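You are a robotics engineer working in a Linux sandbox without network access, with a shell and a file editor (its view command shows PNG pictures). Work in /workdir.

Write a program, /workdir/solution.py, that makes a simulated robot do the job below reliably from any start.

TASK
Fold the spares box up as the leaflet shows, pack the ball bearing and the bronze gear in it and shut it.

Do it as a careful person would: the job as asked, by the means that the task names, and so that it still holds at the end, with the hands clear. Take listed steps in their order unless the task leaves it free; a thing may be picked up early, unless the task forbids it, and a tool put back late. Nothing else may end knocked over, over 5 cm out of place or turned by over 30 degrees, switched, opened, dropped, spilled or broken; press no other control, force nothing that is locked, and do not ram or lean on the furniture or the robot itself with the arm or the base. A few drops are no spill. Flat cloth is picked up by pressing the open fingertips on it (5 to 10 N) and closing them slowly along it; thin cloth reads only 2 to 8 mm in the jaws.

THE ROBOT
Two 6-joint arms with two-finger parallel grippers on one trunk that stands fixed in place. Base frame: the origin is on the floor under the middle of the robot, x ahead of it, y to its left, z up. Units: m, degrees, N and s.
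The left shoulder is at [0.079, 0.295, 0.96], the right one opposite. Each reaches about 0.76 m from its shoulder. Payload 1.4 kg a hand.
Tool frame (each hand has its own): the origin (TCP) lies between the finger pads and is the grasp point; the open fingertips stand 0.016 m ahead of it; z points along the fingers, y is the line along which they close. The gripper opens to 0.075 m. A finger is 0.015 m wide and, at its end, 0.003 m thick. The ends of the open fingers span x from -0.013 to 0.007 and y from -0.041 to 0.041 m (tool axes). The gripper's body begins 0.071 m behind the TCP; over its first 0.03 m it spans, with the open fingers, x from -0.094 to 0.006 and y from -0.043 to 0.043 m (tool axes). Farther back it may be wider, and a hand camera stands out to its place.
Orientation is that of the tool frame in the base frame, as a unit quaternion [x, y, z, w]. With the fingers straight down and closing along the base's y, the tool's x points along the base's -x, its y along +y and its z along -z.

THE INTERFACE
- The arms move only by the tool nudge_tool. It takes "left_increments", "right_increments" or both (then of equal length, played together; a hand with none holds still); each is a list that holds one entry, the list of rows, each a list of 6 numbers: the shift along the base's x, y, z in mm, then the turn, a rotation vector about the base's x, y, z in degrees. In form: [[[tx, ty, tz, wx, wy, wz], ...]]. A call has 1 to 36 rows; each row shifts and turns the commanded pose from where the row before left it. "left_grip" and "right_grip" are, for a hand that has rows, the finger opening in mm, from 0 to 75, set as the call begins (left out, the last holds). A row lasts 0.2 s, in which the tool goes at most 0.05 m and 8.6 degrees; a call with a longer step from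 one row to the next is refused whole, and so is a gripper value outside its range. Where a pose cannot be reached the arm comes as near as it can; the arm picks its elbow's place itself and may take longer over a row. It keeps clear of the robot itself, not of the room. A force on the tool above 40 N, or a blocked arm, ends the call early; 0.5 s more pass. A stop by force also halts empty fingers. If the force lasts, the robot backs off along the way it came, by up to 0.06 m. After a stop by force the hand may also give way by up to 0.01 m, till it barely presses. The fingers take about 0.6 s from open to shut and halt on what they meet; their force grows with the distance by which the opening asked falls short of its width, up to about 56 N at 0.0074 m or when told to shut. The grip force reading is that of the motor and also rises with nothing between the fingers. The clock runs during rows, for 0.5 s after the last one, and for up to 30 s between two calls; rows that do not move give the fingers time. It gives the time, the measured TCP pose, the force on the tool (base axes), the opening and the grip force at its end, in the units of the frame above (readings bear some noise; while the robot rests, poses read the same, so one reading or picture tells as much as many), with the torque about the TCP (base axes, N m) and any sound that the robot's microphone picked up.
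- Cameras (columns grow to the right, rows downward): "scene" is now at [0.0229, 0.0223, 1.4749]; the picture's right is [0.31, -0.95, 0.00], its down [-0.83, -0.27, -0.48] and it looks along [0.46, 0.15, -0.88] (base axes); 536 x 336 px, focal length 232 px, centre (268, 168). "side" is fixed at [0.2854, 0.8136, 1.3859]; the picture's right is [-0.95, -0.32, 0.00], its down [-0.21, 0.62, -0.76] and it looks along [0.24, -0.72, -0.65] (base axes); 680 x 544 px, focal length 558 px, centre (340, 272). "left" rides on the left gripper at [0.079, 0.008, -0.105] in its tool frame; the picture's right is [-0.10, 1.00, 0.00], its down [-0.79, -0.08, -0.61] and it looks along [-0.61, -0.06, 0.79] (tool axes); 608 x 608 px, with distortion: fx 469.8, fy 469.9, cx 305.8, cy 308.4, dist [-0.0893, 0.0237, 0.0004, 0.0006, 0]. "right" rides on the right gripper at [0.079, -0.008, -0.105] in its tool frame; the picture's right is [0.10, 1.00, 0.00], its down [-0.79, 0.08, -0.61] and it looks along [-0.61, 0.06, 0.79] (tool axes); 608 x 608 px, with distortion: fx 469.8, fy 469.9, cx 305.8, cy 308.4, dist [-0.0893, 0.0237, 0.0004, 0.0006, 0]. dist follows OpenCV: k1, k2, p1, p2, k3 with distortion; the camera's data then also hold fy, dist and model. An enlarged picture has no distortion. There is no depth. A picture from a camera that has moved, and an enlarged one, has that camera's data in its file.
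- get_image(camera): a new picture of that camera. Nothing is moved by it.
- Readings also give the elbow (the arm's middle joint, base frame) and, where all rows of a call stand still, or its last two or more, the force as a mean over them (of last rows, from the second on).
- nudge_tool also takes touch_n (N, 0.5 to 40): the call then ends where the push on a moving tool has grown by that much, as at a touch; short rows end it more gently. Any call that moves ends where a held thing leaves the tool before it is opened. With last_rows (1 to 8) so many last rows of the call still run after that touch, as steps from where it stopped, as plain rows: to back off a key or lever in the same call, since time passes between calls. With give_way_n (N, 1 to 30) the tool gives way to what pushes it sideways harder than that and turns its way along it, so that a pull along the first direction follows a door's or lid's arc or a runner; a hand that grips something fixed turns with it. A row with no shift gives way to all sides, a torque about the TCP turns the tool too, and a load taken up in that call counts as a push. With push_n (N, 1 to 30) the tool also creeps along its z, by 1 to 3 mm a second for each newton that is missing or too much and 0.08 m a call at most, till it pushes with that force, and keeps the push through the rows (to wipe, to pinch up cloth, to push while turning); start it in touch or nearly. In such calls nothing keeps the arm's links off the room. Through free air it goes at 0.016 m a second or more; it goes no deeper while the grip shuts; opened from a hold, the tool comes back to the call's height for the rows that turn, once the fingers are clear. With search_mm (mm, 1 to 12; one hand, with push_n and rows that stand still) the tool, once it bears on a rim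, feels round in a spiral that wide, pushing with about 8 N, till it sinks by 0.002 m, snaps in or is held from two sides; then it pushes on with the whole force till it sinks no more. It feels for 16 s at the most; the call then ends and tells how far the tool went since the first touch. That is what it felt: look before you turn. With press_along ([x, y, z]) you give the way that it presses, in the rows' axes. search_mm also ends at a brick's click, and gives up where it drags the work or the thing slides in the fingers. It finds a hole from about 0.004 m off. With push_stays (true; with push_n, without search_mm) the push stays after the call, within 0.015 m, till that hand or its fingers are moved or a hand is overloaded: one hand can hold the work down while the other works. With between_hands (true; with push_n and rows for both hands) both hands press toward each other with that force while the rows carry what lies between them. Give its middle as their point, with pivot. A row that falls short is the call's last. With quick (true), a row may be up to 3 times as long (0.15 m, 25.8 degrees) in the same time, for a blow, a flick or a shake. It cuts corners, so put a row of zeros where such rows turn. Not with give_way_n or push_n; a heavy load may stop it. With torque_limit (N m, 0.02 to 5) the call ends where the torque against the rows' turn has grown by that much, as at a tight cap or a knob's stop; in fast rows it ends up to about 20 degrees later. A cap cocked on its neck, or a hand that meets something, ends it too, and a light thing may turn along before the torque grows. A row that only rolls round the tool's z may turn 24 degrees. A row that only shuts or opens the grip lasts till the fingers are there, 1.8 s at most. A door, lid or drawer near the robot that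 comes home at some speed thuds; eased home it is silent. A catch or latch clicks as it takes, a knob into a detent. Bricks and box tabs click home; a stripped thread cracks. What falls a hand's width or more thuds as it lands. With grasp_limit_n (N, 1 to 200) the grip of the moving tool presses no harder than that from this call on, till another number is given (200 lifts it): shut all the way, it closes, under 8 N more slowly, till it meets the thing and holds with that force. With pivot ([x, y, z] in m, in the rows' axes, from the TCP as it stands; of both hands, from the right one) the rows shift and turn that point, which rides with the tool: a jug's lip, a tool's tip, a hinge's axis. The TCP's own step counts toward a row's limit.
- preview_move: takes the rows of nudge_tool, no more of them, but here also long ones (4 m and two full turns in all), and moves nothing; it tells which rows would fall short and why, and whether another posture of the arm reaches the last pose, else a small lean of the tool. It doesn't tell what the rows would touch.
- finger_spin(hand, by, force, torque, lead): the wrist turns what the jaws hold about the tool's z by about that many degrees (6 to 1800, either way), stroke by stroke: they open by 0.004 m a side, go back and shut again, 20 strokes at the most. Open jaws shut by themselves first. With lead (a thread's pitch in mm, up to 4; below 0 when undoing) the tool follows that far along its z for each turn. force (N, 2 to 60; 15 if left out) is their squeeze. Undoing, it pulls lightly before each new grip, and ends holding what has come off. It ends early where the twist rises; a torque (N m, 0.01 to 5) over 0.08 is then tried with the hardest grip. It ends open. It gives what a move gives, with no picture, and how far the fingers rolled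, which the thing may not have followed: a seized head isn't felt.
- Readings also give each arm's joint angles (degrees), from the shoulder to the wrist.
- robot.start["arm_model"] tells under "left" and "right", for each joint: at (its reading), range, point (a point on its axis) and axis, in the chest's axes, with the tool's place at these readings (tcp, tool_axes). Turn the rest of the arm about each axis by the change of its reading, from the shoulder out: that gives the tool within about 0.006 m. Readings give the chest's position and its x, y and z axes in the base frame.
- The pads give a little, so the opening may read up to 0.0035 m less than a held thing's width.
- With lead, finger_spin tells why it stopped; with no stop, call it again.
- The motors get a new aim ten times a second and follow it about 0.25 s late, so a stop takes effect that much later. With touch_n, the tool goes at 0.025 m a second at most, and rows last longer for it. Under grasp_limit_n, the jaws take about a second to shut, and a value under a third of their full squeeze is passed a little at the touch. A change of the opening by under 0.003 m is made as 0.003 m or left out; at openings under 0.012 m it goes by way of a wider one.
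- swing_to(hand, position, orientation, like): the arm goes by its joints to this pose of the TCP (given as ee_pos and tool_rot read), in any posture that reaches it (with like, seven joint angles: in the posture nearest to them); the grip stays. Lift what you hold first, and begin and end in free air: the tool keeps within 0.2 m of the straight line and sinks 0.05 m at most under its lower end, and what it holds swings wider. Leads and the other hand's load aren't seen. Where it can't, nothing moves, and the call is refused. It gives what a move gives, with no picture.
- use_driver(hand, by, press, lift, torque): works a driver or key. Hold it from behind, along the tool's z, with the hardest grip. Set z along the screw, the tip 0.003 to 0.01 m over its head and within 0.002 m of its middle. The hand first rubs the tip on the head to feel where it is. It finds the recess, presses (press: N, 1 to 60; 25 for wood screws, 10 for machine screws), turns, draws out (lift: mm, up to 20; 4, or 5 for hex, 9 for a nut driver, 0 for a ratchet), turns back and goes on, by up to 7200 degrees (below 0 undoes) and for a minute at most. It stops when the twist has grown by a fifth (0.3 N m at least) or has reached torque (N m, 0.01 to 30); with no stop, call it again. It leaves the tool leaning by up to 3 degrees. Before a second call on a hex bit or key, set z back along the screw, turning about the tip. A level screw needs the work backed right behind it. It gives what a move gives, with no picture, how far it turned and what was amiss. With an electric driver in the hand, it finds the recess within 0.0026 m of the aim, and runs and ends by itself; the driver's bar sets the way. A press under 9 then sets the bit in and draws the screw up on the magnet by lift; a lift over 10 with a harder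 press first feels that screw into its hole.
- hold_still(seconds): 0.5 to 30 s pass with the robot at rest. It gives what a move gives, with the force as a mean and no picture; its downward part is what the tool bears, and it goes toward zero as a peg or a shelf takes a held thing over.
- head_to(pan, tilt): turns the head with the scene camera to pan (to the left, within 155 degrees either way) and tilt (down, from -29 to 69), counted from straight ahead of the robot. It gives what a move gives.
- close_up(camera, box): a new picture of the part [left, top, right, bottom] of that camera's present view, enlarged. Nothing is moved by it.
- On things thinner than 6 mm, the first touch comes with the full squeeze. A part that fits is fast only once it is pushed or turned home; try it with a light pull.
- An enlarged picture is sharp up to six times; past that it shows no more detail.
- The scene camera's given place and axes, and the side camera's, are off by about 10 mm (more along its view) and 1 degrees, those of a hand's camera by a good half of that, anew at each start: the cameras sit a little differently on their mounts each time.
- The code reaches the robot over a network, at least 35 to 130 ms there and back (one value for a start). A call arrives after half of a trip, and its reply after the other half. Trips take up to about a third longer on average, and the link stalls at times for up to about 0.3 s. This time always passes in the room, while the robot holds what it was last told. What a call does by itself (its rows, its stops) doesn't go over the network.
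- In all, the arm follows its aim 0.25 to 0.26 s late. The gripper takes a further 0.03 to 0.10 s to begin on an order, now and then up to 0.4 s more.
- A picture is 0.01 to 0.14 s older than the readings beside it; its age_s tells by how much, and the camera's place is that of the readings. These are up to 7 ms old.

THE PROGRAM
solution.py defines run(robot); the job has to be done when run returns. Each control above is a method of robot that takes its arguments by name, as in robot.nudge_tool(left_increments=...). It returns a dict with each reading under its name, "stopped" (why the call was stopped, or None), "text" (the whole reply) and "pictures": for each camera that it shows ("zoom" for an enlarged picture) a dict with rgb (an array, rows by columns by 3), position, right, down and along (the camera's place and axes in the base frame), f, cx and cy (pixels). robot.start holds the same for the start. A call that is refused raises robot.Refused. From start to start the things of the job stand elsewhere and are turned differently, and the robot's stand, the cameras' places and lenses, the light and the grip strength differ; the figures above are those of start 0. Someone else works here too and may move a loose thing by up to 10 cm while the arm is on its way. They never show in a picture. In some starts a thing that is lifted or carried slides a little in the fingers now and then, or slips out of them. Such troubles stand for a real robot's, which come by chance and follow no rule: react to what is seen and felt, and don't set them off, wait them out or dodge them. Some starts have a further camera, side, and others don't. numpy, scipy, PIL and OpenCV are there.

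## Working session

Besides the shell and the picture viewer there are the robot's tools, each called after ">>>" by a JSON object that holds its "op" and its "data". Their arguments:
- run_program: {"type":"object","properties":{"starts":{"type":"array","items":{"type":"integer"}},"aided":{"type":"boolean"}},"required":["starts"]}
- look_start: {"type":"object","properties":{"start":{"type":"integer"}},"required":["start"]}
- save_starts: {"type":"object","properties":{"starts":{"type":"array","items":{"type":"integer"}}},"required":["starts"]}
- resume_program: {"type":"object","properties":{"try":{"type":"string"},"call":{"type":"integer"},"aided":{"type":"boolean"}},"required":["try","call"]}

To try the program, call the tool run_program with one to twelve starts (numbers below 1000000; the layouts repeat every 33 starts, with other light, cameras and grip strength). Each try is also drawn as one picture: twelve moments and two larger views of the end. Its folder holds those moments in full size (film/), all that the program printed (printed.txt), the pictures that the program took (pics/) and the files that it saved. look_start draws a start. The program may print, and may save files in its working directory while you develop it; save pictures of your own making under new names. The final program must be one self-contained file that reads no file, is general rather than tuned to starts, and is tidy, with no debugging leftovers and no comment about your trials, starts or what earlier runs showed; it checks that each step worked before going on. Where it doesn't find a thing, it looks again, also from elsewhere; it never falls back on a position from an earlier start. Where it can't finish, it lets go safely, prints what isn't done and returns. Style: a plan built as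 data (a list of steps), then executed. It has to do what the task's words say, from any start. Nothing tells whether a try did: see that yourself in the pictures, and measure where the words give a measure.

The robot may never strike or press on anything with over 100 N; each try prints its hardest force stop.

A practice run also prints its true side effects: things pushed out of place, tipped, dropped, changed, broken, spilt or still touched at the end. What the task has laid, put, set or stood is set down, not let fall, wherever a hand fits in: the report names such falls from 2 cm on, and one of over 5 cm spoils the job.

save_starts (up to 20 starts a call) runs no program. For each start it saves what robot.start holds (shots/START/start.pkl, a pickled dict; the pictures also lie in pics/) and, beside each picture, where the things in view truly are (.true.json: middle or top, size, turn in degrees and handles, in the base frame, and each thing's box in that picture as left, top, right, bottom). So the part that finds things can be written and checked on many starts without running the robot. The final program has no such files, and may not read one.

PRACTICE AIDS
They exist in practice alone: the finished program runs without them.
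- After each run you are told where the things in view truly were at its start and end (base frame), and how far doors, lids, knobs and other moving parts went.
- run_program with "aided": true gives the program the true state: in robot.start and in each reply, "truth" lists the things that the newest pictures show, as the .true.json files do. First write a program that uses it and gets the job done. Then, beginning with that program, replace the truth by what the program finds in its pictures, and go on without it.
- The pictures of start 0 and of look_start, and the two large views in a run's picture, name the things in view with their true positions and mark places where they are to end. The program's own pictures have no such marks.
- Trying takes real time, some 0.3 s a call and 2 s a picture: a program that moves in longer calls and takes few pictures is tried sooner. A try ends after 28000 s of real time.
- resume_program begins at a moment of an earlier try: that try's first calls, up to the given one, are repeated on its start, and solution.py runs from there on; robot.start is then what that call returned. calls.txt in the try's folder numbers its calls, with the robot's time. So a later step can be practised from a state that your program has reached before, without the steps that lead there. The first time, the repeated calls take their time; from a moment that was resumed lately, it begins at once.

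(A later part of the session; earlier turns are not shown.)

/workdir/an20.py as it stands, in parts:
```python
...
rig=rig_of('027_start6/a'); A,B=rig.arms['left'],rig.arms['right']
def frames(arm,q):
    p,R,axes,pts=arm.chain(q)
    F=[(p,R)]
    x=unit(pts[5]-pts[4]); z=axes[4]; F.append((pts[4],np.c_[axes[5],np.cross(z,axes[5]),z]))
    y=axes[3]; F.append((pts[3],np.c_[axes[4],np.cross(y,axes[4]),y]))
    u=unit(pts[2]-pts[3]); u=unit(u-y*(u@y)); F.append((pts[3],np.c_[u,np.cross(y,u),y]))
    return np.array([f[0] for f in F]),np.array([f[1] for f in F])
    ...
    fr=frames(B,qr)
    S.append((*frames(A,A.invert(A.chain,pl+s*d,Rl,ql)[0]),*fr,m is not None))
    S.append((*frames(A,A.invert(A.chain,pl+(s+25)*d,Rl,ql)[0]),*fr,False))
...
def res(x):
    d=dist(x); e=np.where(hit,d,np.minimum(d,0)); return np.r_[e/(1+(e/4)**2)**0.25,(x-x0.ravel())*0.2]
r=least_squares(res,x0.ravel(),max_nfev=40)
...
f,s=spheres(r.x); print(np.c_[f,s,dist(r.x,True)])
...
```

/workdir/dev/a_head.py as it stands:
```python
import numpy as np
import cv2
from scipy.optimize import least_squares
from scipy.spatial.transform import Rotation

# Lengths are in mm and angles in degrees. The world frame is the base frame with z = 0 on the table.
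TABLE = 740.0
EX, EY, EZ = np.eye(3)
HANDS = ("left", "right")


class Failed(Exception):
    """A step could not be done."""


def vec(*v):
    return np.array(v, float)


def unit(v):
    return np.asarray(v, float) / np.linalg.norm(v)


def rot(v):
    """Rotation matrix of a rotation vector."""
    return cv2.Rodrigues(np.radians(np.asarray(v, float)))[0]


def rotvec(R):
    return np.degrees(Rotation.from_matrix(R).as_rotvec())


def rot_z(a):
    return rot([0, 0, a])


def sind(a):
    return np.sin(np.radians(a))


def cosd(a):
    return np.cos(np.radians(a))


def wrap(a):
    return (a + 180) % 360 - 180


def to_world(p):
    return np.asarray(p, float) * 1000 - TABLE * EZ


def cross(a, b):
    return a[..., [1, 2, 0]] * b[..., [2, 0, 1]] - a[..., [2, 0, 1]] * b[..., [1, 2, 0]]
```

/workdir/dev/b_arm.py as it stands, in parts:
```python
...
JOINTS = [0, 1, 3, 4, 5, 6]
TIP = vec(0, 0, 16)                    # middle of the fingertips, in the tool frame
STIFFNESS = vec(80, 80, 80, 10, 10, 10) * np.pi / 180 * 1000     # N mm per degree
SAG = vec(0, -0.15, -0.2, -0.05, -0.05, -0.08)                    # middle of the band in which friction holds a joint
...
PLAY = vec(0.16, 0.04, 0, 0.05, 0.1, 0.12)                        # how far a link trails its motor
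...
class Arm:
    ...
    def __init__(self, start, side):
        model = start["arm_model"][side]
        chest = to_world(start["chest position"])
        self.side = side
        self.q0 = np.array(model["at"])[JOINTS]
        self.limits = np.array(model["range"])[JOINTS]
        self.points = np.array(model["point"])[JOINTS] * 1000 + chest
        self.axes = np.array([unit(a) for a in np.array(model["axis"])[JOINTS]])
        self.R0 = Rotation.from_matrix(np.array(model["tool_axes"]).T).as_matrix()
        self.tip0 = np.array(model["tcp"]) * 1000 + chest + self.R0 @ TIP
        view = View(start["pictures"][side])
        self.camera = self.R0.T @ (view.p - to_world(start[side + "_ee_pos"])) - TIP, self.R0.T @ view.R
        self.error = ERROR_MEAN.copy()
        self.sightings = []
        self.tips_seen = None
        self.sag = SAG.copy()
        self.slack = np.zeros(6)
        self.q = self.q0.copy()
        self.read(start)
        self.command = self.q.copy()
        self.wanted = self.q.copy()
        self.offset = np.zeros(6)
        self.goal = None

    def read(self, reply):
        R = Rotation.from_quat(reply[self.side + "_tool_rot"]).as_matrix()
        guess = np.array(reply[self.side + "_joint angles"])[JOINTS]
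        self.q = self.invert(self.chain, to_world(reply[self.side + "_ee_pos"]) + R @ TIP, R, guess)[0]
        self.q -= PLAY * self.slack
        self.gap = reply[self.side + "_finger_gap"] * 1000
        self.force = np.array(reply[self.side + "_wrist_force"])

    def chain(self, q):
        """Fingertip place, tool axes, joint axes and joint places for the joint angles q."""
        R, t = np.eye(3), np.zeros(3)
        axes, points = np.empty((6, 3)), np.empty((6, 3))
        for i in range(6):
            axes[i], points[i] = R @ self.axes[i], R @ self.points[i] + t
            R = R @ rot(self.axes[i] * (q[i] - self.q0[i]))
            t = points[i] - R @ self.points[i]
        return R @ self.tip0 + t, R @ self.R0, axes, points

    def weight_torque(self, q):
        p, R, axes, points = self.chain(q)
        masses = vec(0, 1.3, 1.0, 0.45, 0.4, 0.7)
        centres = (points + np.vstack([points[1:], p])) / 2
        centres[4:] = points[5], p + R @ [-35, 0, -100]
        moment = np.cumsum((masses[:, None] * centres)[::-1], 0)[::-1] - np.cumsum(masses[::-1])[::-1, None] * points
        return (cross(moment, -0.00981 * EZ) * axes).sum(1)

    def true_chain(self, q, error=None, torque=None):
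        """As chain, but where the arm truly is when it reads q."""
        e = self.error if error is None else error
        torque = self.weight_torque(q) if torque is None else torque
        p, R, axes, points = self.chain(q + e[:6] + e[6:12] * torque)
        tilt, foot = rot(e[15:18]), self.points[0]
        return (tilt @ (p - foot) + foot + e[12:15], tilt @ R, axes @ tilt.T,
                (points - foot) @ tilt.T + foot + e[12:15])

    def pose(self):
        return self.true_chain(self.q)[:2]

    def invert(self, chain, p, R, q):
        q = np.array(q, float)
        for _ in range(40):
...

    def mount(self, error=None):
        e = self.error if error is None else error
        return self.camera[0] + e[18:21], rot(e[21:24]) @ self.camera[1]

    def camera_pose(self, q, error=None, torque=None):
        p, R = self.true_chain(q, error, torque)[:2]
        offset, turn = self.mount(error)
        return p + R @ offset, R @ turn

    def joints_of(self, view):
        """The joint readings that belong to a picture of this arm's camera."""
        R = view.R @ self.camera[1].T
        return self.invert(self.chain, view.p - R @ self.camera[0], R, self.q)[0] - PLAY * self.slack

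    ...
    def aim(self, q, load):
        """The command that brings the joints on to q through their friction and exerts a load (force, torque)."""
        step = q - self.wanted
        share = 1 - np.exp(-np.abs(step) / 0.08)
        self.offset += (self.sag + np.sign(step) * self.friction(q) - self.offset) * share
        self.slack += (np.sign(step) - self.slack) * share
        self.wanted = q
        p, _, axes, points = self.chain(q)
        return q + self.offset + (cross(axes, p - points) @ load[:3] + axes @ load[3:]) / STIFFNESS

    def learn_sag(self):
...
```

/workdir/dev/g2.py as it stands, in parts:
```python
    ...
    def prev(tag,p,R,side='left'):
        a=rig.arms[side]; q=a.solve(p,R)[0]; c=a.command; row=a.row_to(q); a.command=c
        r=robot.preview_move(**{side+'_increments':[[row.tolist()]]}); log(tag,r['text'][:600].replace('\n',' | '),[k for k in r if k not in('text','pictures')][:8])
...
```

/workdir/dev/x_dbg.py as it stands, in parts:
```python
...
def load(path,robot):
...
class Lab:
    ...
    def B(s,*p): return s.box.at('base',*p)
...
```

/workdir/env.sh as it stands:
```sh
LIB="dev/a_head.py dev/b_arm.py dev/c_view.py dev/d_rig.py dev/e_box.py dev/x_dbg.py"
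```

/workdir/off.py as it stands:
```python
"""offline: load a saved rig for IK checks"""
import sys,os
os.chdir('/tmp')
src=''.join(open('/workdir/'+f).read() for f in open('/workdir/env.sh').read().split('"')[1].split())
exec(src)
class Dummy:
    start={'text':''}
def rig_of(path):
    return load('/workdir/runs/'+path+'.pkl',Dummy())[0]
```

>>> {"op": "resume_program", "data": {"try": "027_start6", "call": 162, "aided": true}}

```text
start 6: the program ran to its end; ended at 315 s after 61 calls; force stops 0; side effects: spares box left side is still touched; picture: runs/032_start6/film.png
truly, at the start (base frame, m): spares box middle [0.448, 0.044, 0.741], turned -16.0 degrees; ball bearing middle [0.58, -0.178, 0.749], turned -97.0 degrees; spares box inside top [0.449, 0.046, 0.743], turned -16.0 degrees; bronze gear middle [0.361, -0.182, 0.748], turned 30.0 degrees; spares box left side middle [0.353, 0.072, 0.741], turned to 0.0 degrees (shut 90.0, open 0.0); spares box left back ear middle [0.382, 0.167, 0.741], turned to 0.0 degrees (shut 90.0, open 0.0); spares box inner wall middle [0.406, -0.101, 0.741], turned to 0.0 degrees (shut 90.0, open 0.0); spares box left front ear middle [0.325, -0.026, 0.741], turned to -0.0 degrees (shut 90.0, open 0.0); spares box wall top middle [0.413, -0.076, 0.741], turned to -0.0 degrees (shut 90.0, open 0.0); spares box front wall middle [0.42, -0.051, 0.741], turned to -0.0 degrees (shut 90.0, open 0.0); spares box back wall middle [0.477, 0.139, 0.741], turned to -0.0 degrees (shut 90.0, open 0.0); spares box left lid wing middle [0.419, 0.257, 0.741], turned to 0.0 degrees (shut 90.0, open 0.0); spares box right front ear middle [0.515, -0.082, 0.741], turned to -0.0 degrees (shut 90.0, open 0.0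); spares box lid middle [0.503, 0.229, 0.741], turned to 0.0 degrees (shut 90.0, open 0.0); spares box right side middle [0.544, 0.016, 0.741], turned to 0.0 degrees (shut 90.0, open 0.0); spares box right back ear middle [0.571, 0.111, 0.741], turned to 0.0 degrees (shut 90.0, open 0.0)
truly, at the end (base frame, m): spares box middle [0.428, 0.108, 0.742], turned -16.0 degrees; ball bearing middle [0.58, -0.178, 0.749], turned -97.0 degrees; spares box inside top [0.428, 0.11, 0.743], turned -16.0 degrees; bronze gear middle [0.361, -0.182, 0.748], turned 30.0 degrees; spares box left side middle [0.362, 0.126, 0.763], turned to 111.6 degrees (shut 90.0, open 0.0); spares box left front ear middle [0.335, 0.028, 0.762], turned to -0.0 degrees (shut 90.0, open 0.0); spares box left back ear middle [0.389, 0.221, 0.763], turned to 0.1 degrees (shut 90.0, open 0.0); spares box front wall middle [0.401, 0.012, 0.742], turned to 0.3 degrees (shut 90.0, open 0.0); spares box back wall middle [0.455, 0.204, 0.742], turned to -0.2 degrees (shut 90.0, open 0.0); spares box wall top middle [0.394, -0.013, 0.742], turned to -0.0 degrees (shut 90.0, open 0.0); spares box inner wall middle [0.387, -0.037, 0.742], turned to -0.0 degrees (shut 90.0, open 0.0); spares box right side middle [0.523, 0.081, 0.742], turned to 0.3 degrees (shut 90.0, open 0.0); spares box right front ear middle [0.496, -0.017, 0.742], turned to 0.3 degrees (shut 90.0, open 0.0); spares box left lid wing middle [0.395, 0.321, 0.742], turned to 0.1 degrees (shut 90.0, open 0.0); spares box right back ear middle [0.55, 0.176, 0.742], turned to 0.9 degrees (shut 90.0, open 0.0); spares box lid middle [0.48, 0.294, 0.742], turned to 0.0 degrees (shut 90.0, open 0.0)
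truly, parts that move: spares box left side turns from 90 (shut) to 0 (open) degrees: 0 at the start, 0 to 119.9 on the way, 111.6 at the end; spares box left back ear turns from 90 (shut) to 0 (open) degrees: 0 at the start, 0 to 0.1 on the way, 0.1 at the end; spares box inner wall turns from 90 (shut) to 0 (open) degrees: 0 at the start, 0 to 0 on the way, -0 at the end; spares box left front ear turns from 90 (shut) to 0 (open) degrees: -0 at the start, -0 to -0 on the way, -0 at the end; spares box wall top turns from 90 (shut) to 0 (open) degrees: -0 at the start, -0 to -0 on the way, -0 at the end; spares box front wall turns from 90 (shut) to 0 (open) degrees: -0 at the start, -0 to 0.3 on the way, 0.3 at the end; spares box back wall turns from 90 (shut) to 0 (open) degrees: -0 at the start, -0.4 to 0.4 on the way, -0.2 at the end; spares box left lid wing turns from 90 (shut) to 0 (open) degrees: 0 at the start, 0 to 0.1 on the way, 0.1 at the end
```

```bash
cd /workdir; ./L
```

```text
/workdir/runs/032_start6
167 239.8 h00 around R p[-81.7   0.4  11.4] e[-0.4  0.4 -1. ] F[ 0.6  0.  -0.9] g30.0 box [422, 106, 1] -14.0 LS 66
169 241.2 clamped [ 5.2 -0.5 10.3] hand 66.0 th 65.6 F [-0.7 -0.1 -0.5] T [ 4.2 -4.1  0. ] g1.9 box [424, 106, 2] -14.0 LS 66
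171 243.0 to 77 [4.8 0.3 9.6] hand 76.8 th 76.4 F [1.7 1.2 7. ] T [25.6  8.7 -3. ] g1.9 box [422, 107, 2] -14.0 LS 76
173 244.6 to 88 [2.1 0.5 9.8] hand 88.7 th 88.5 F [1.6 2.7 7.4] T [31.4 14.3  7. ] g1.9 box [422, 106, 2] -14.0 LS 88
175 246.2 to 100 [-0.6  0.5 10.1] hand 100.3 th 100.4 F [1.3 2.7 6.7] T [ 5.2 11.7  7. ] g1.9 box [422, 106, 1] -14.0 LS 100
178 250.0 rest after 100 0 [ 3.4  1.4 11.6] hand 73.4 th 66.4 F [-0.3 -2.3 -0.5] T [-2.1 -7.8  0. ] g30.0 box [423, 105, 2] -14.0 LS 66
182 254.7 to 77 [ 3.7  0.9 11.3] hand 77.2 th 76.8 F [2.  3.3 8.6] T [26.1 15.   1. ] g1.9 box [423, 106, 1] -14.0 LS 77
184 256.3 to 88 [ 0.7  1.1 12. ] hand 88.4 th 88.3 F [1.5 1.8 8.4] T [44.8 10.5  5. ] g1.9 box [424, 105, 2] -14.0 LS 88
186 257.9 to 100 [-2.5  1.3 12.2] hand 99.4 th 99.5 F [1.3 1.8 8.7] T [47.  10.1  8. ] g1.9 box [424, 104, 2] -15.0 LS 100
188 268.5 held [-2.5  1.3 12.2] hand 99.4 th 99.8 F [1.3 1.8 8.7] T [47.  10.1  8. ] g1.9 box [424, 104, 2] -15.0 LS 100
191 272.2 rest after 100 10 [ 3.1 -0.5 13.5] hand 74.0 th 66.4 F [-1.1 -1.5 -1.6] T [ 0.3 -5.1 -3. ] g30.0 box [424, 106, 1] -15.0 LS 66
195 277.1 to 83 [ 1.7  2.1 10.9] hand 83.7 th 83.5 F [0.5 2.7 7.2] T [27.1 11.1  0. ] g1.9 box [424, 106, 1] -15.0 LS 84
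197 279.0 to 101 [-2.8  2.1 11.4] hand 101.8 th 101.9 F [1.6 1.8 8.1] T [43.5 15.4 10. ] g1.9 box [424, 106, 2] -15.0 LS 102
199 280.8 to 120 [-7.8  0.5 10. ] hand 119.4 th 119.9 F [-1.3 -1.2  6.6] T [40.4 11.5  7. ] g1.9 box [425, 106, 2] -16.0 LS 120
200 280.8 h01 top R p[-68.6  -0.5  11.5] e[ 1.8 -0.5 -0.3] F[1.6 0.8 6.6] g1.9 box [425, 106, 2] -16.0 LS 120
203 285.1 rest after 120 0 [ 2.3 -1.5 16.5] hand 73.7 th 68.2 F [-0.5 -2.2 -0.4] T [ 2.5 -5.6  1. ] g30.0 box [425, 108, 2] -14.0 LS 68 RBE 1
207 289.8 to 85 [-1.4 -0.5 15. ] hand 84.7 th 84.6 F [1.9 3.8 8.7] T [ 5.2 15.8  7. ] g1.9 box [428, 107, 1] -14.0 LS 85 RBE 1
209 291.6 to 102 [-6.9 -0.2 15. ] hand 101.6 th 101.7 F [1.3 2.  9.1] T [51.1 14.2 12. ] g1.9 box [428, 107, 2] -15.0 LS 102 RBE 1
211 293.4 to 120 [-12.4  -1.9  13.8] hand 118.7 th 119.2 F [-0.5  1.   7. ] T [38.   8.8 20. ] g1.9 box [429, 106, 2] -16.0 LS 119 RBE 1
213 304.0 held [-12.4  -1.9  13.8] hand 118.7 th 119.5 F [-0.5  1.   7. ] T [38.   8.8 20. ] g1.9 box [428, 106, 1] -16.0 LS 120 RBE 1
216 308.2 rest after 120 10 [ 2.7 -2.6 17.5] hand 75.7 th 70.4 F [-0.9 -1.8 -1.1] T [ 1.8 -6.8 -2. ] g30.0 box [426, 110, 2] -14.0 LS 70 RBE 1
220 313.1 to 91 [-1.9 -0.8 14.8] hand 90.2 th 90.1 F [1.5 1.1 9.6] T [53.8 11.8  4. ] g1.9 box [427, 109, 2] -15.0 LS 90 RBE 1
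222 314.9 to 112 [-9.  -1.5 13.8] hand 111.1 th 111.6 F [0.2 1.7 9. ] T [46.7 11.   6. ] g2.3 box [428, 108, 2] -16.0 LS 112 RBE 1
FAILED the right hand cannot reach [356. 123.  10.] [ 41.  90.  10.  79.  45. -23.]
223 314.9 h02 f R p[-67.4   1.5  15.3] e[4.5 1.5 2.7] F[-0.6 -1.6  9. ] g2.3 box [428, 108, 2] -16.0 LS 112 RBE 1
```

```bash
cd /workdir
cp -r dev dev_old1
python3 - <<'E'
s=open('dev/a_head.py').read()
s=s.replace('''def unit(v):
    return np.asarray(v, float) / np.linalg.norm(v)


def rot(v):
    """Rotation matrix of a rotation vector."""
    return cv2.Rodrigues(np.radians(np.asarray(v, float)))[0]


def rotvec(R):
    return np.degrees(Rotation.from_matrix(R).as_rotvec())
''','''def vecs(*parts):
    """Vectors from their parts, which may be arrays."""
    return np.stack(np.broadcast_arrays(*parts), -1).astype(float)


def norm(v):
    return np.sqrt(dot(v, v))


def unit(v):
    return v / norm(v)[..., None]


def dot(a, b):
    return (a * b).sum(-1)


def turned(R, v):
    return (R @ v[..., None])[..., 0]


def inverse(R):
    return np.swapaxes(R, -1, -2)


def rot(v):
    """Rotation matrices of rotation vectors."""
    v = np.radians(v)
    return Rotation.from_rotvec(v.reshape(-1, 3)).as_matrix().reshape(*v.shape, 3)


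def rotvec(R):
    return np.degrees(Rotation.from_matrix(R.reshape(-1, 3, 3)).as_rotvec()).reshape(R.shape[:-1])
''').replace("return rot([0, 0, a])","return rot(vecs(0, 0, a))")
open('dev/a_head.py','w').write(s)
s=open('dev/b_arm.py').read()
a=s.index('    def read(self'); b=s.index('    def mount(')
s=s[:a]+'''    def read(self, reply):
        R = Rotation.from_quat(reply[self.side + "_tool_rot"]).as_matrix()
        self.q = self.invert(self.chain, to_world(reply[self.side + "_ee_pos"]) + R @ TIP, R)[0] - PLAY * self.slack
        self.gap = reply[self.side + "_finger_gap"] * 1000
        self.force = np.array(reply[self.side + "_wrist_force"])

    def chain(self, q):
        """Fingertip place, tool axes, joint axes and joint places for the joint angles q."""
        turns = rot(self.axes * (q - self.q0)[..., None])
        R, t = np.eye(3), np.zeros(3)
        axes, points = np.empty((2, *q.shape, 3))
        for i in range(6):
            axes[..., i, :], points[..., i, :] = R @ self.axes[i], R @ self.points[i] + t
            R = R @ turns[..., i, :, :]
            t = points[..., i, :] - R @ self.points[i]
        return R @ self.tip0 + t, R @ self.R0, axes, points

    def weight_torque(self, q):
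        p, R, axes, points = self.chain(q)
        centres = (points + np.roll(points, -1, -2)) / 2
        centres[..., 4, :], centres[..., 5, :] = points[..., 5, :], p + R @ [-35, 0, -100]
        beyond = np.triu(np.ones((6, 6))) * MASSES
        return dot(cross(beyond @ centres - beyond.sum(1)[:, None] * points, -0.00981 * EZ), axes)

    def true_chain(self, q, error=None, torque=None):
        """As chain, but where the arm truly is when it reads q."""
        e = self.error if error is None else error
        torque = self.weight_torque(q) if torque is None else torque
        p, R, axes, points = self.chain(q + e[:6] + e[6:12] * torque)
        tilt, foot = rot(e[15:18]), self.points[0]
        return ((p - foot) @ tilt.T + foot + e[12:15], tilt @ R, axes @ tilt.T,
                (points - foot) @ tilt.T + foot + e[12:15])

    def pose(self):
        return self.true_chain(self.q)[:2]

    def plane_angles(self, p, R):
        """Joint angles in closed form, but for their zeros. Places in the arm's plane are complex: up + i out."""
        shoulder = self.points[1] - self.points[0]
        upper, fore = norm(np.diff(self.points[1:4], axis=0))
        wrist, fingers = p + R @ WRIST - self.points[0], R[..., 2]
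        out = unit(wrist * [1, 1, 0])
        across = cross(EZ, out)
        pitch = np.arctan2(-dot(fingers, out), -fingers[..., 2]) + np.pi
        span = (wrist[..., 2] - shoulder[2] + 1j * (dot(wrist, out) - norm(shoulder[:2]))
                - WRIST_LINK * np.exp(1j * pitch))
        bend = np.arccos(np.clip((abs(span) ** 2 - upper ** 2 - fore ** 2) / (2 * upper * fore), -1, 1))
        lift = np.angle(span) - np.angle(upper + fore * np.exp(1j * bend))
        pin = cross(across, fingers)
        return np.degrees(vecs(np.arctan2(out[..., 1], out[..., 0]), lift, bend, pitch - lift - bend,
                               np.arcsin(dot(fingers, across)), np.arctan2(-dot(pin, R[..., 1]), dot(pin, R[..., 0]))))

    def invert(self, chain, p, R, rounds=4):
        zeros = self.q0 - SENSE * self.plane_angles(self.tip0, self.R0)
        aim_p, aim_R = p, R
        for _ in range(rounds):
            q = zeros + SENSE * self.plane_angles(aim_p, aim_R)
            pq, Rq = chain(q)[:2]
            aim_p, aim_R = aim_p + p - pq, R @ inverse(Rq) @ aim_R
        return q, norm(p - pq)

    def margin(self, q):
        """How far a posture is from the joints' limits and from the stretched arm."""
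        return np.minimum(np.minimum(q - self.limits[:, 0], self.limits[:, 1] - q).min(-1), q[..., 2] - 22)

    def solve(self, p, R, rounds=4):
        """Joint readings at which the hand truly has this pose."""
        return self.invert(self.true_chain, p, R, rounds)[0]

    def yielding(self, q, load):
        """How far the joints give way under a load (force, torque)."""
        p, _, axes, points = self.chain(q)
        return (dot(cross(axes, p[..., None, :] - points), load[..., None, :3])
                + dot(axes, load[..., None, 3:])) / STIFFNESS

'''+s[b:]
s=s.replace("view.p - R @ self.camera[0], R, self.q)[0]","view.p - R @ self.camera[0], R)[0]")
s=s.replace('''        p, _, axes, points = self.chain(q)
        return q + self.offset + (cross(axes, p - points) @ load[:3] + axes @ load[3:]) / STIFFNESS
''','''        return q + self.offset + self.yielding(q, load)
''')
s=s.replace("STIFFNESS = vec","""WRIST = vec(-44, 0, -182.3)            # where the last two joints' axes meet, from the fingertips
WRIST_LINK = 74.0
SENSE = vec(1, 1, 1, 1, 1, 1)
MASSES = vec(0, 1.3, 1.0, 0.45, 0.4, 0.7)
STIFFNESS = vec""",1)
s=s.replace("np.array([unit(a) for a in np.array(model[\"axis\"])[JOINTS]])","unit(np.array(model[\"axis\"])[JOINTS])")
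s=s.replace("return p + R @ offset, R @ turn","return p + R @ offset, R @ turn")
open('dev/b_arm.py','w').write(s)
E
python3 - <<'E'
exec(open('/workdir/off.py').read())
import time
rig=rig_of('027_start6/a')
for h in HANDS:
    a=rig.arms[h]; print(a.limits.T)
    q=a.q0+np.random.default_rng(0).uniform(-25,25,(5,6)); p,R=a.chain(q)[:2]
    print(a.plane_angles(p,R)-q); print(a.plane_angles(p,R)+q)
E
```

```text
[[-148.  -88.    2.  -88.    2. -118.]
 [ 173.  118.  175.   88.  178.  118.]]
[[ -79.2    0.   -13.8   13.8  -90.  -105.7]
 [ -76.1    0.   -13.8   13.8  -90.   -14.7]
 [-101.2    0.   -13.8   13.8  -90.   -68.6]
 [ -45.5    0.   -13.8   13.8  -90.   -79.1]
 [ -77.     0.   -13.8   13.8  -90.   -79.5]]
[[ -0.   14.8 118.5 108.8 121.1   0. ]
 [  0.   60.8 168.8 200.6 121.3   0. ]
 [  0.   -8.8 187.4 124.7 126.1   0. ]
 [ -0.   30.1 117.2 119.5 106.8   0. ]
 [  0.   26.2 214.1 205.2 108.3   0. ]]
[[-148.  -88.    2.  -88.    2. -118.]
 [ 173.  118.  175.   88.  178.  118.]]
[[  -0.     0.   -13.8   13.8 -119.7   -0. ]
 [   0.     0.   -13.8   13.7 -120.     0. ]
 [   0.     0.   -13.8   13.8 -124.7   -0. ]
 [   0.     0.   -13.8   13.8 -105.5   -0. ]
 [  -0.     0.   -13.8   13.7 -107.    -0. ]]
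[[ 49.2   9.  126.5 107.2  90.   75.8]
 [ 46.2  55.  176.8 199.   90.  -15.2]
 [ 71.3 -14.6 195.4 123.1  90.   38.7]
 [ 15.5  24.3 125.2 117.9  90.   49.3]
 [ 47.1  20.4 222.1 203.6  90.   49.6]]
```

```bash
cd /workdir; python3 - <<'E'
s=open('dev/b_arm.py').read()
s=s.replace("SENSE = vec(1, 1, 1, 1, 1, 1)",'SENSE = {"left": vec(-1, 1, 1, 1, 1, -1), "right": vec(1, 1, 1, 1, -1, 1)}')
s=s.replace("self.q0 - SENSE *","self.q0 - SENSE[self.side] *").replace("zeros + SENSE *","zeros + SENSE[self.side] *")
s=s.replace('''    def mount(''','''    def balls(self, q):
        """Centres of the balls that stand for the hand's body, its camera, the wrist and the forearm."""
        p, R, _, points = self.chain(q)
        wrist, bend, elbow = p + R @ WRIST, points[..., 3, :], points[..., 2, :]
        pin = unit(cross(cross(EZ, wrist - self.points[0]), R[..., 2]))
        arm = [wrist, wrist - 40 * pin, wrist - 73 * pin, bend, 0.3 * bend + 0.7 * wrist - 75 * pin]
        arm += [bend + way * unit(elbow - bend) for way in (70, 140, 210)]
        return np.concatenate([p[..., None, :] + BODY_BALLS[:, :3] @ inverse(R), np.stack(arm, -2)], -2)

    def mount(''')
s=s.replace("STIFFNESS = vec","""BODY_BALLS = np.array([(-85, y, -82, 18) for y in (-22, 22)] + [(-10, y, -85, 18) for y in (-22, 22)]
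                      + [(x, y, -103, 16) for x in (-72, -22) for y in (-34, 34)]
                      + [(-44, 0, -135, 31), (85, 0, -138, 18), (35, 0, -125, 8), (-20, 0, -45, 22)], float)
RADII = np.r_[BODY_BALLS[:, 3], 34, 30, 26, 52, 22, 30, 35, 45]
STIFFNESS = vec""",1)
open('dev/b_arm.py','w').write(s)
E
cat > an21.py <<'E'
exec(open('/workdir/off.py').read())
import re,time
out=pickle.load(open('/workdir/runs/031_start6/prev.pkl','rb'))
rig=rig_of('027_start6/a'); A,B=rig.arms['left'],rig.arms['right']
q=A.q0+np.random.default_rng(0).uniform(-25,25,(2000,6)); p,R=A.true_chain(q)[:2]; t=time.time(); q2=A.solve(p,R); print(time.time()-t,np.abs(q2-q).max(0)*100); t=time.time(); A.solve(p[0],R[0]); print(time.time()-t)
p,R,ax,pts=A.chain(A.q0); print(A.balls(A.q0)[12:]-p, pts-p)
S=[];body=[]
for pr,Rr,qr,pl,Rl,ql,d,t in out:
    m=re.search(r'short by ([\d.]+) m',t); s=float(m.group(1))*1000 if m else 0
    b=A.balls(A.invert(A.chain,pl+330*d,Rl)[0]); body.append(('body' in t,(b[:,0]-RADII).min(),*b[(b[:,0]-RADII).argmin()],A.invert(A.chain,pl+330*d,Rl)[0][0]))
    if 'body' in t or s>300: continue
    a=A.balls(A.invert(A.chain,pl+s*d,Rl)[0]); b=B.balls(qr)
    D=norm(a[:,None]-b)-RADII-RADII[:,None]
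    S.append((D.min(),m is not None))
S=np.array(S); print(np.percentile(S[S[:,1]>0,0],[0,1,5,25,50,75,95,99,100]),np.sort(S[S[:,1]==0,0])[:6])
body=np.array(body); print(body[body[:,0]>0][:14]); k=body[body[:,0]==0]; print(k[k[:,1].argsort()][:6])
E
python3 an21.py
```

```text
0.0451807975769043 [0. 0. 0. 0. 0. 0.]
0.0016286373138427734
[[  43.3    0.5  182.5]
 [  77.   -21.1  182.7]
 [ 104.7  -39.   182.9]
 [  42.9    0.7  256.5]
 [ 106.3  -40.   205.1]
 [ -15.8   38.4  261.7]
 [ -74.5   76.2  266.8]
 [-133.2  114.   272. ]] [[-257.5  193.9  -15.5]
 [-240.7  183.1   25.4]
 [-168.7  136.8  275.1]
 [  42.9    0.7  256.5]
 [  76.5  -20.9  182.7]
 [  43.4    0.3  147.2]]
[-32.5 -29.3 -21.1  -9.9  -1.7   4.6  11.9  19.   21.6] [-34.5 -28.5 -27.9 -27.2 -26.8 -26.2]
[[   1.   -86.2  -41.2  350.2  408.4   26.3]
 [   1.    47.4   92.4  328.8  456.2  -41.6]
 [   1.    -3.4   41.6  310.1  451.    28.3]
 [   1.   -75.9  -30.9  131.1  297.8  -61.7]
 [   1.   -95.6  -50.6  230.9  395.4  -32.1]
 [   1.  -126.8  -81.8  354.9  364.8   21.1]
 [   1.  -118.2  -73.2  276.6  393.7  -10. ]
 [   1.    48.4   66.4  338.7  196.9  -31.8]
 [   1.    36.    81.   308.2  454.3  -20.8]
 [   1.   -90.2  -45.2  339.8  406.6   20.6]
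 [   1.   -69.3  -24.3  294.   428.4   -4.2]
 [   1.   143.9  161.9  390.5  172.5   -5.4]
 [   1.     4.1   49.1  295.   449.   -25.3]
 [   1.  -141.8  -96.8  294.7  359.4   -2. ]]
[[   0.  -129.6  -84.6  358.   362.3   21.8]
 [   0.   -92.4  -47.4  256.5  403.3  -22.1]
 [   0.   -86.7  -41.7  214.2  393.   -40.2]
 [   0.   -85.1  -40.1  285.1  413.4   -8.6]
 [   0.   -71.3  -26.3  304.8  425.7    3. ]
 [   0.   -44.3    0.7  309.9  440.     9.2]]
```

```bash
cd /workdir; python3 - <<'E'
s=open('an20.py').read()
a=s.index('def frames'); b=s.index('S=[]')
s=s[:a]+'''def frames(arm,q):
    p,R,axes,pts=arm.chain(q); W=p+R@WRIST; n=unit(cross(EZ,W-arm.points[0])); pin=-unit(cross(n,R[:,2])); d=unit(W-pts[3]); u=unit(pts[2]-pts[3])
    F=[(p,R),(W,np.c_[pin,n,d]),(pts[3],np.c_[u,n,np.cross(u,n)])]
    return np.array([f[0] for f in F]),np.array([f[1] for f in F])
'''+s[b:]
s=s.replace(",Rl,ql)[0]",",Rl)[0]")
a=s.index('init=['); b=s.index('fi=np')
s=s[:a]+'''init=[(0,-20,0,-45,15,0),(0,-85,22,-82,15,1),(0,-10,22,-85,12,1),(0,-72,34,-103,14,1),(0,-22,34,-103,12,1),(0,-44,0,-135,30,0),(0,85,0,-138,14,0),(0,35,0,-125,6,0),
      (1,0,0,0,30,0),(1,35,0,0,28,0),(1,70,0,0,28,0),(1,70,0,-35,22,0),(1,0,0,-74,48,0),(1,40,0,-60,25,0),(2,70,0,0,30,0),(2,140,0,0,30,0),(2,210,0,0,43,0)]
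'''+s[b:]
s=s.replace("(x-x0.ravel())*0.2]","((x.reshape(-1,4)-x0)*np.where(mir[:,None],0.25,[0.2,3,0.2,0.2])).ravel()]")
open('an22.py','w').write(s)
E
time python3 an22.py
```

```text
[-8.3 -6.3 -1.9  0.3  2.2  6.2 10. ] [-5.6 -5.3 -4.9 -4.4 -4.4 -4.1 -3.3 -3. ]
[[   0.   -20.5   -0.1  -54.8    7.     5. ]
 [   0.   -98.5   24.4  -83.3    6.2   26. ]
 [   0.     0.2   25.9  -76.4    4.3    5. ]
 [   0.   -74.3   42.4 -108.4    4.1    7. ]
 [   0.   -19.8   41.7 -105.8    4.3    7. ]
 [   0.   -44.5    0.1 -163.3   27.2   32. ]
 [   0.    89.8   -0.2 -139.2    9.    64. ]
 [   0.    43.7   -0.3 -133.6    8.2   18. ]
 [   1.    -8.     0.2   -8.1   29.8   22. ]
 [   1.    25.3   -0.4   -1.2   29.4   33. ]
 [   1.    73.2   -0.4    3.5   31.2  381. ]
 [   1.    67.7    0.3  -23.1   32.3  137. ]
 [   1.     4.2    0.1  -65.1   49.2  128. ]
 [   1.    40.9    0.2  -64.3   18.1    2. ]
 [   2.    55.    -0.     8.1   25.6    6. ]
 [   2.   148.1   -0.4   -2.3   26.5    2. ]
 [   2.   225.1    0.3   -1.9   44.6    1. ]
 [   0.   -98.5  -24.4  -83.3    6.2   27. ]
 [   0.     0.2  -25.9  -76.4    4.3    5. ]
 [   0.   -74.3  -42.4 -108.4    4.1   13. ]
 [   0.   -19.8  -41.7 -105.8    4.3    5. ]]
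real	0m41.549s
user	0m37.433s
sys	0m7.775s
```

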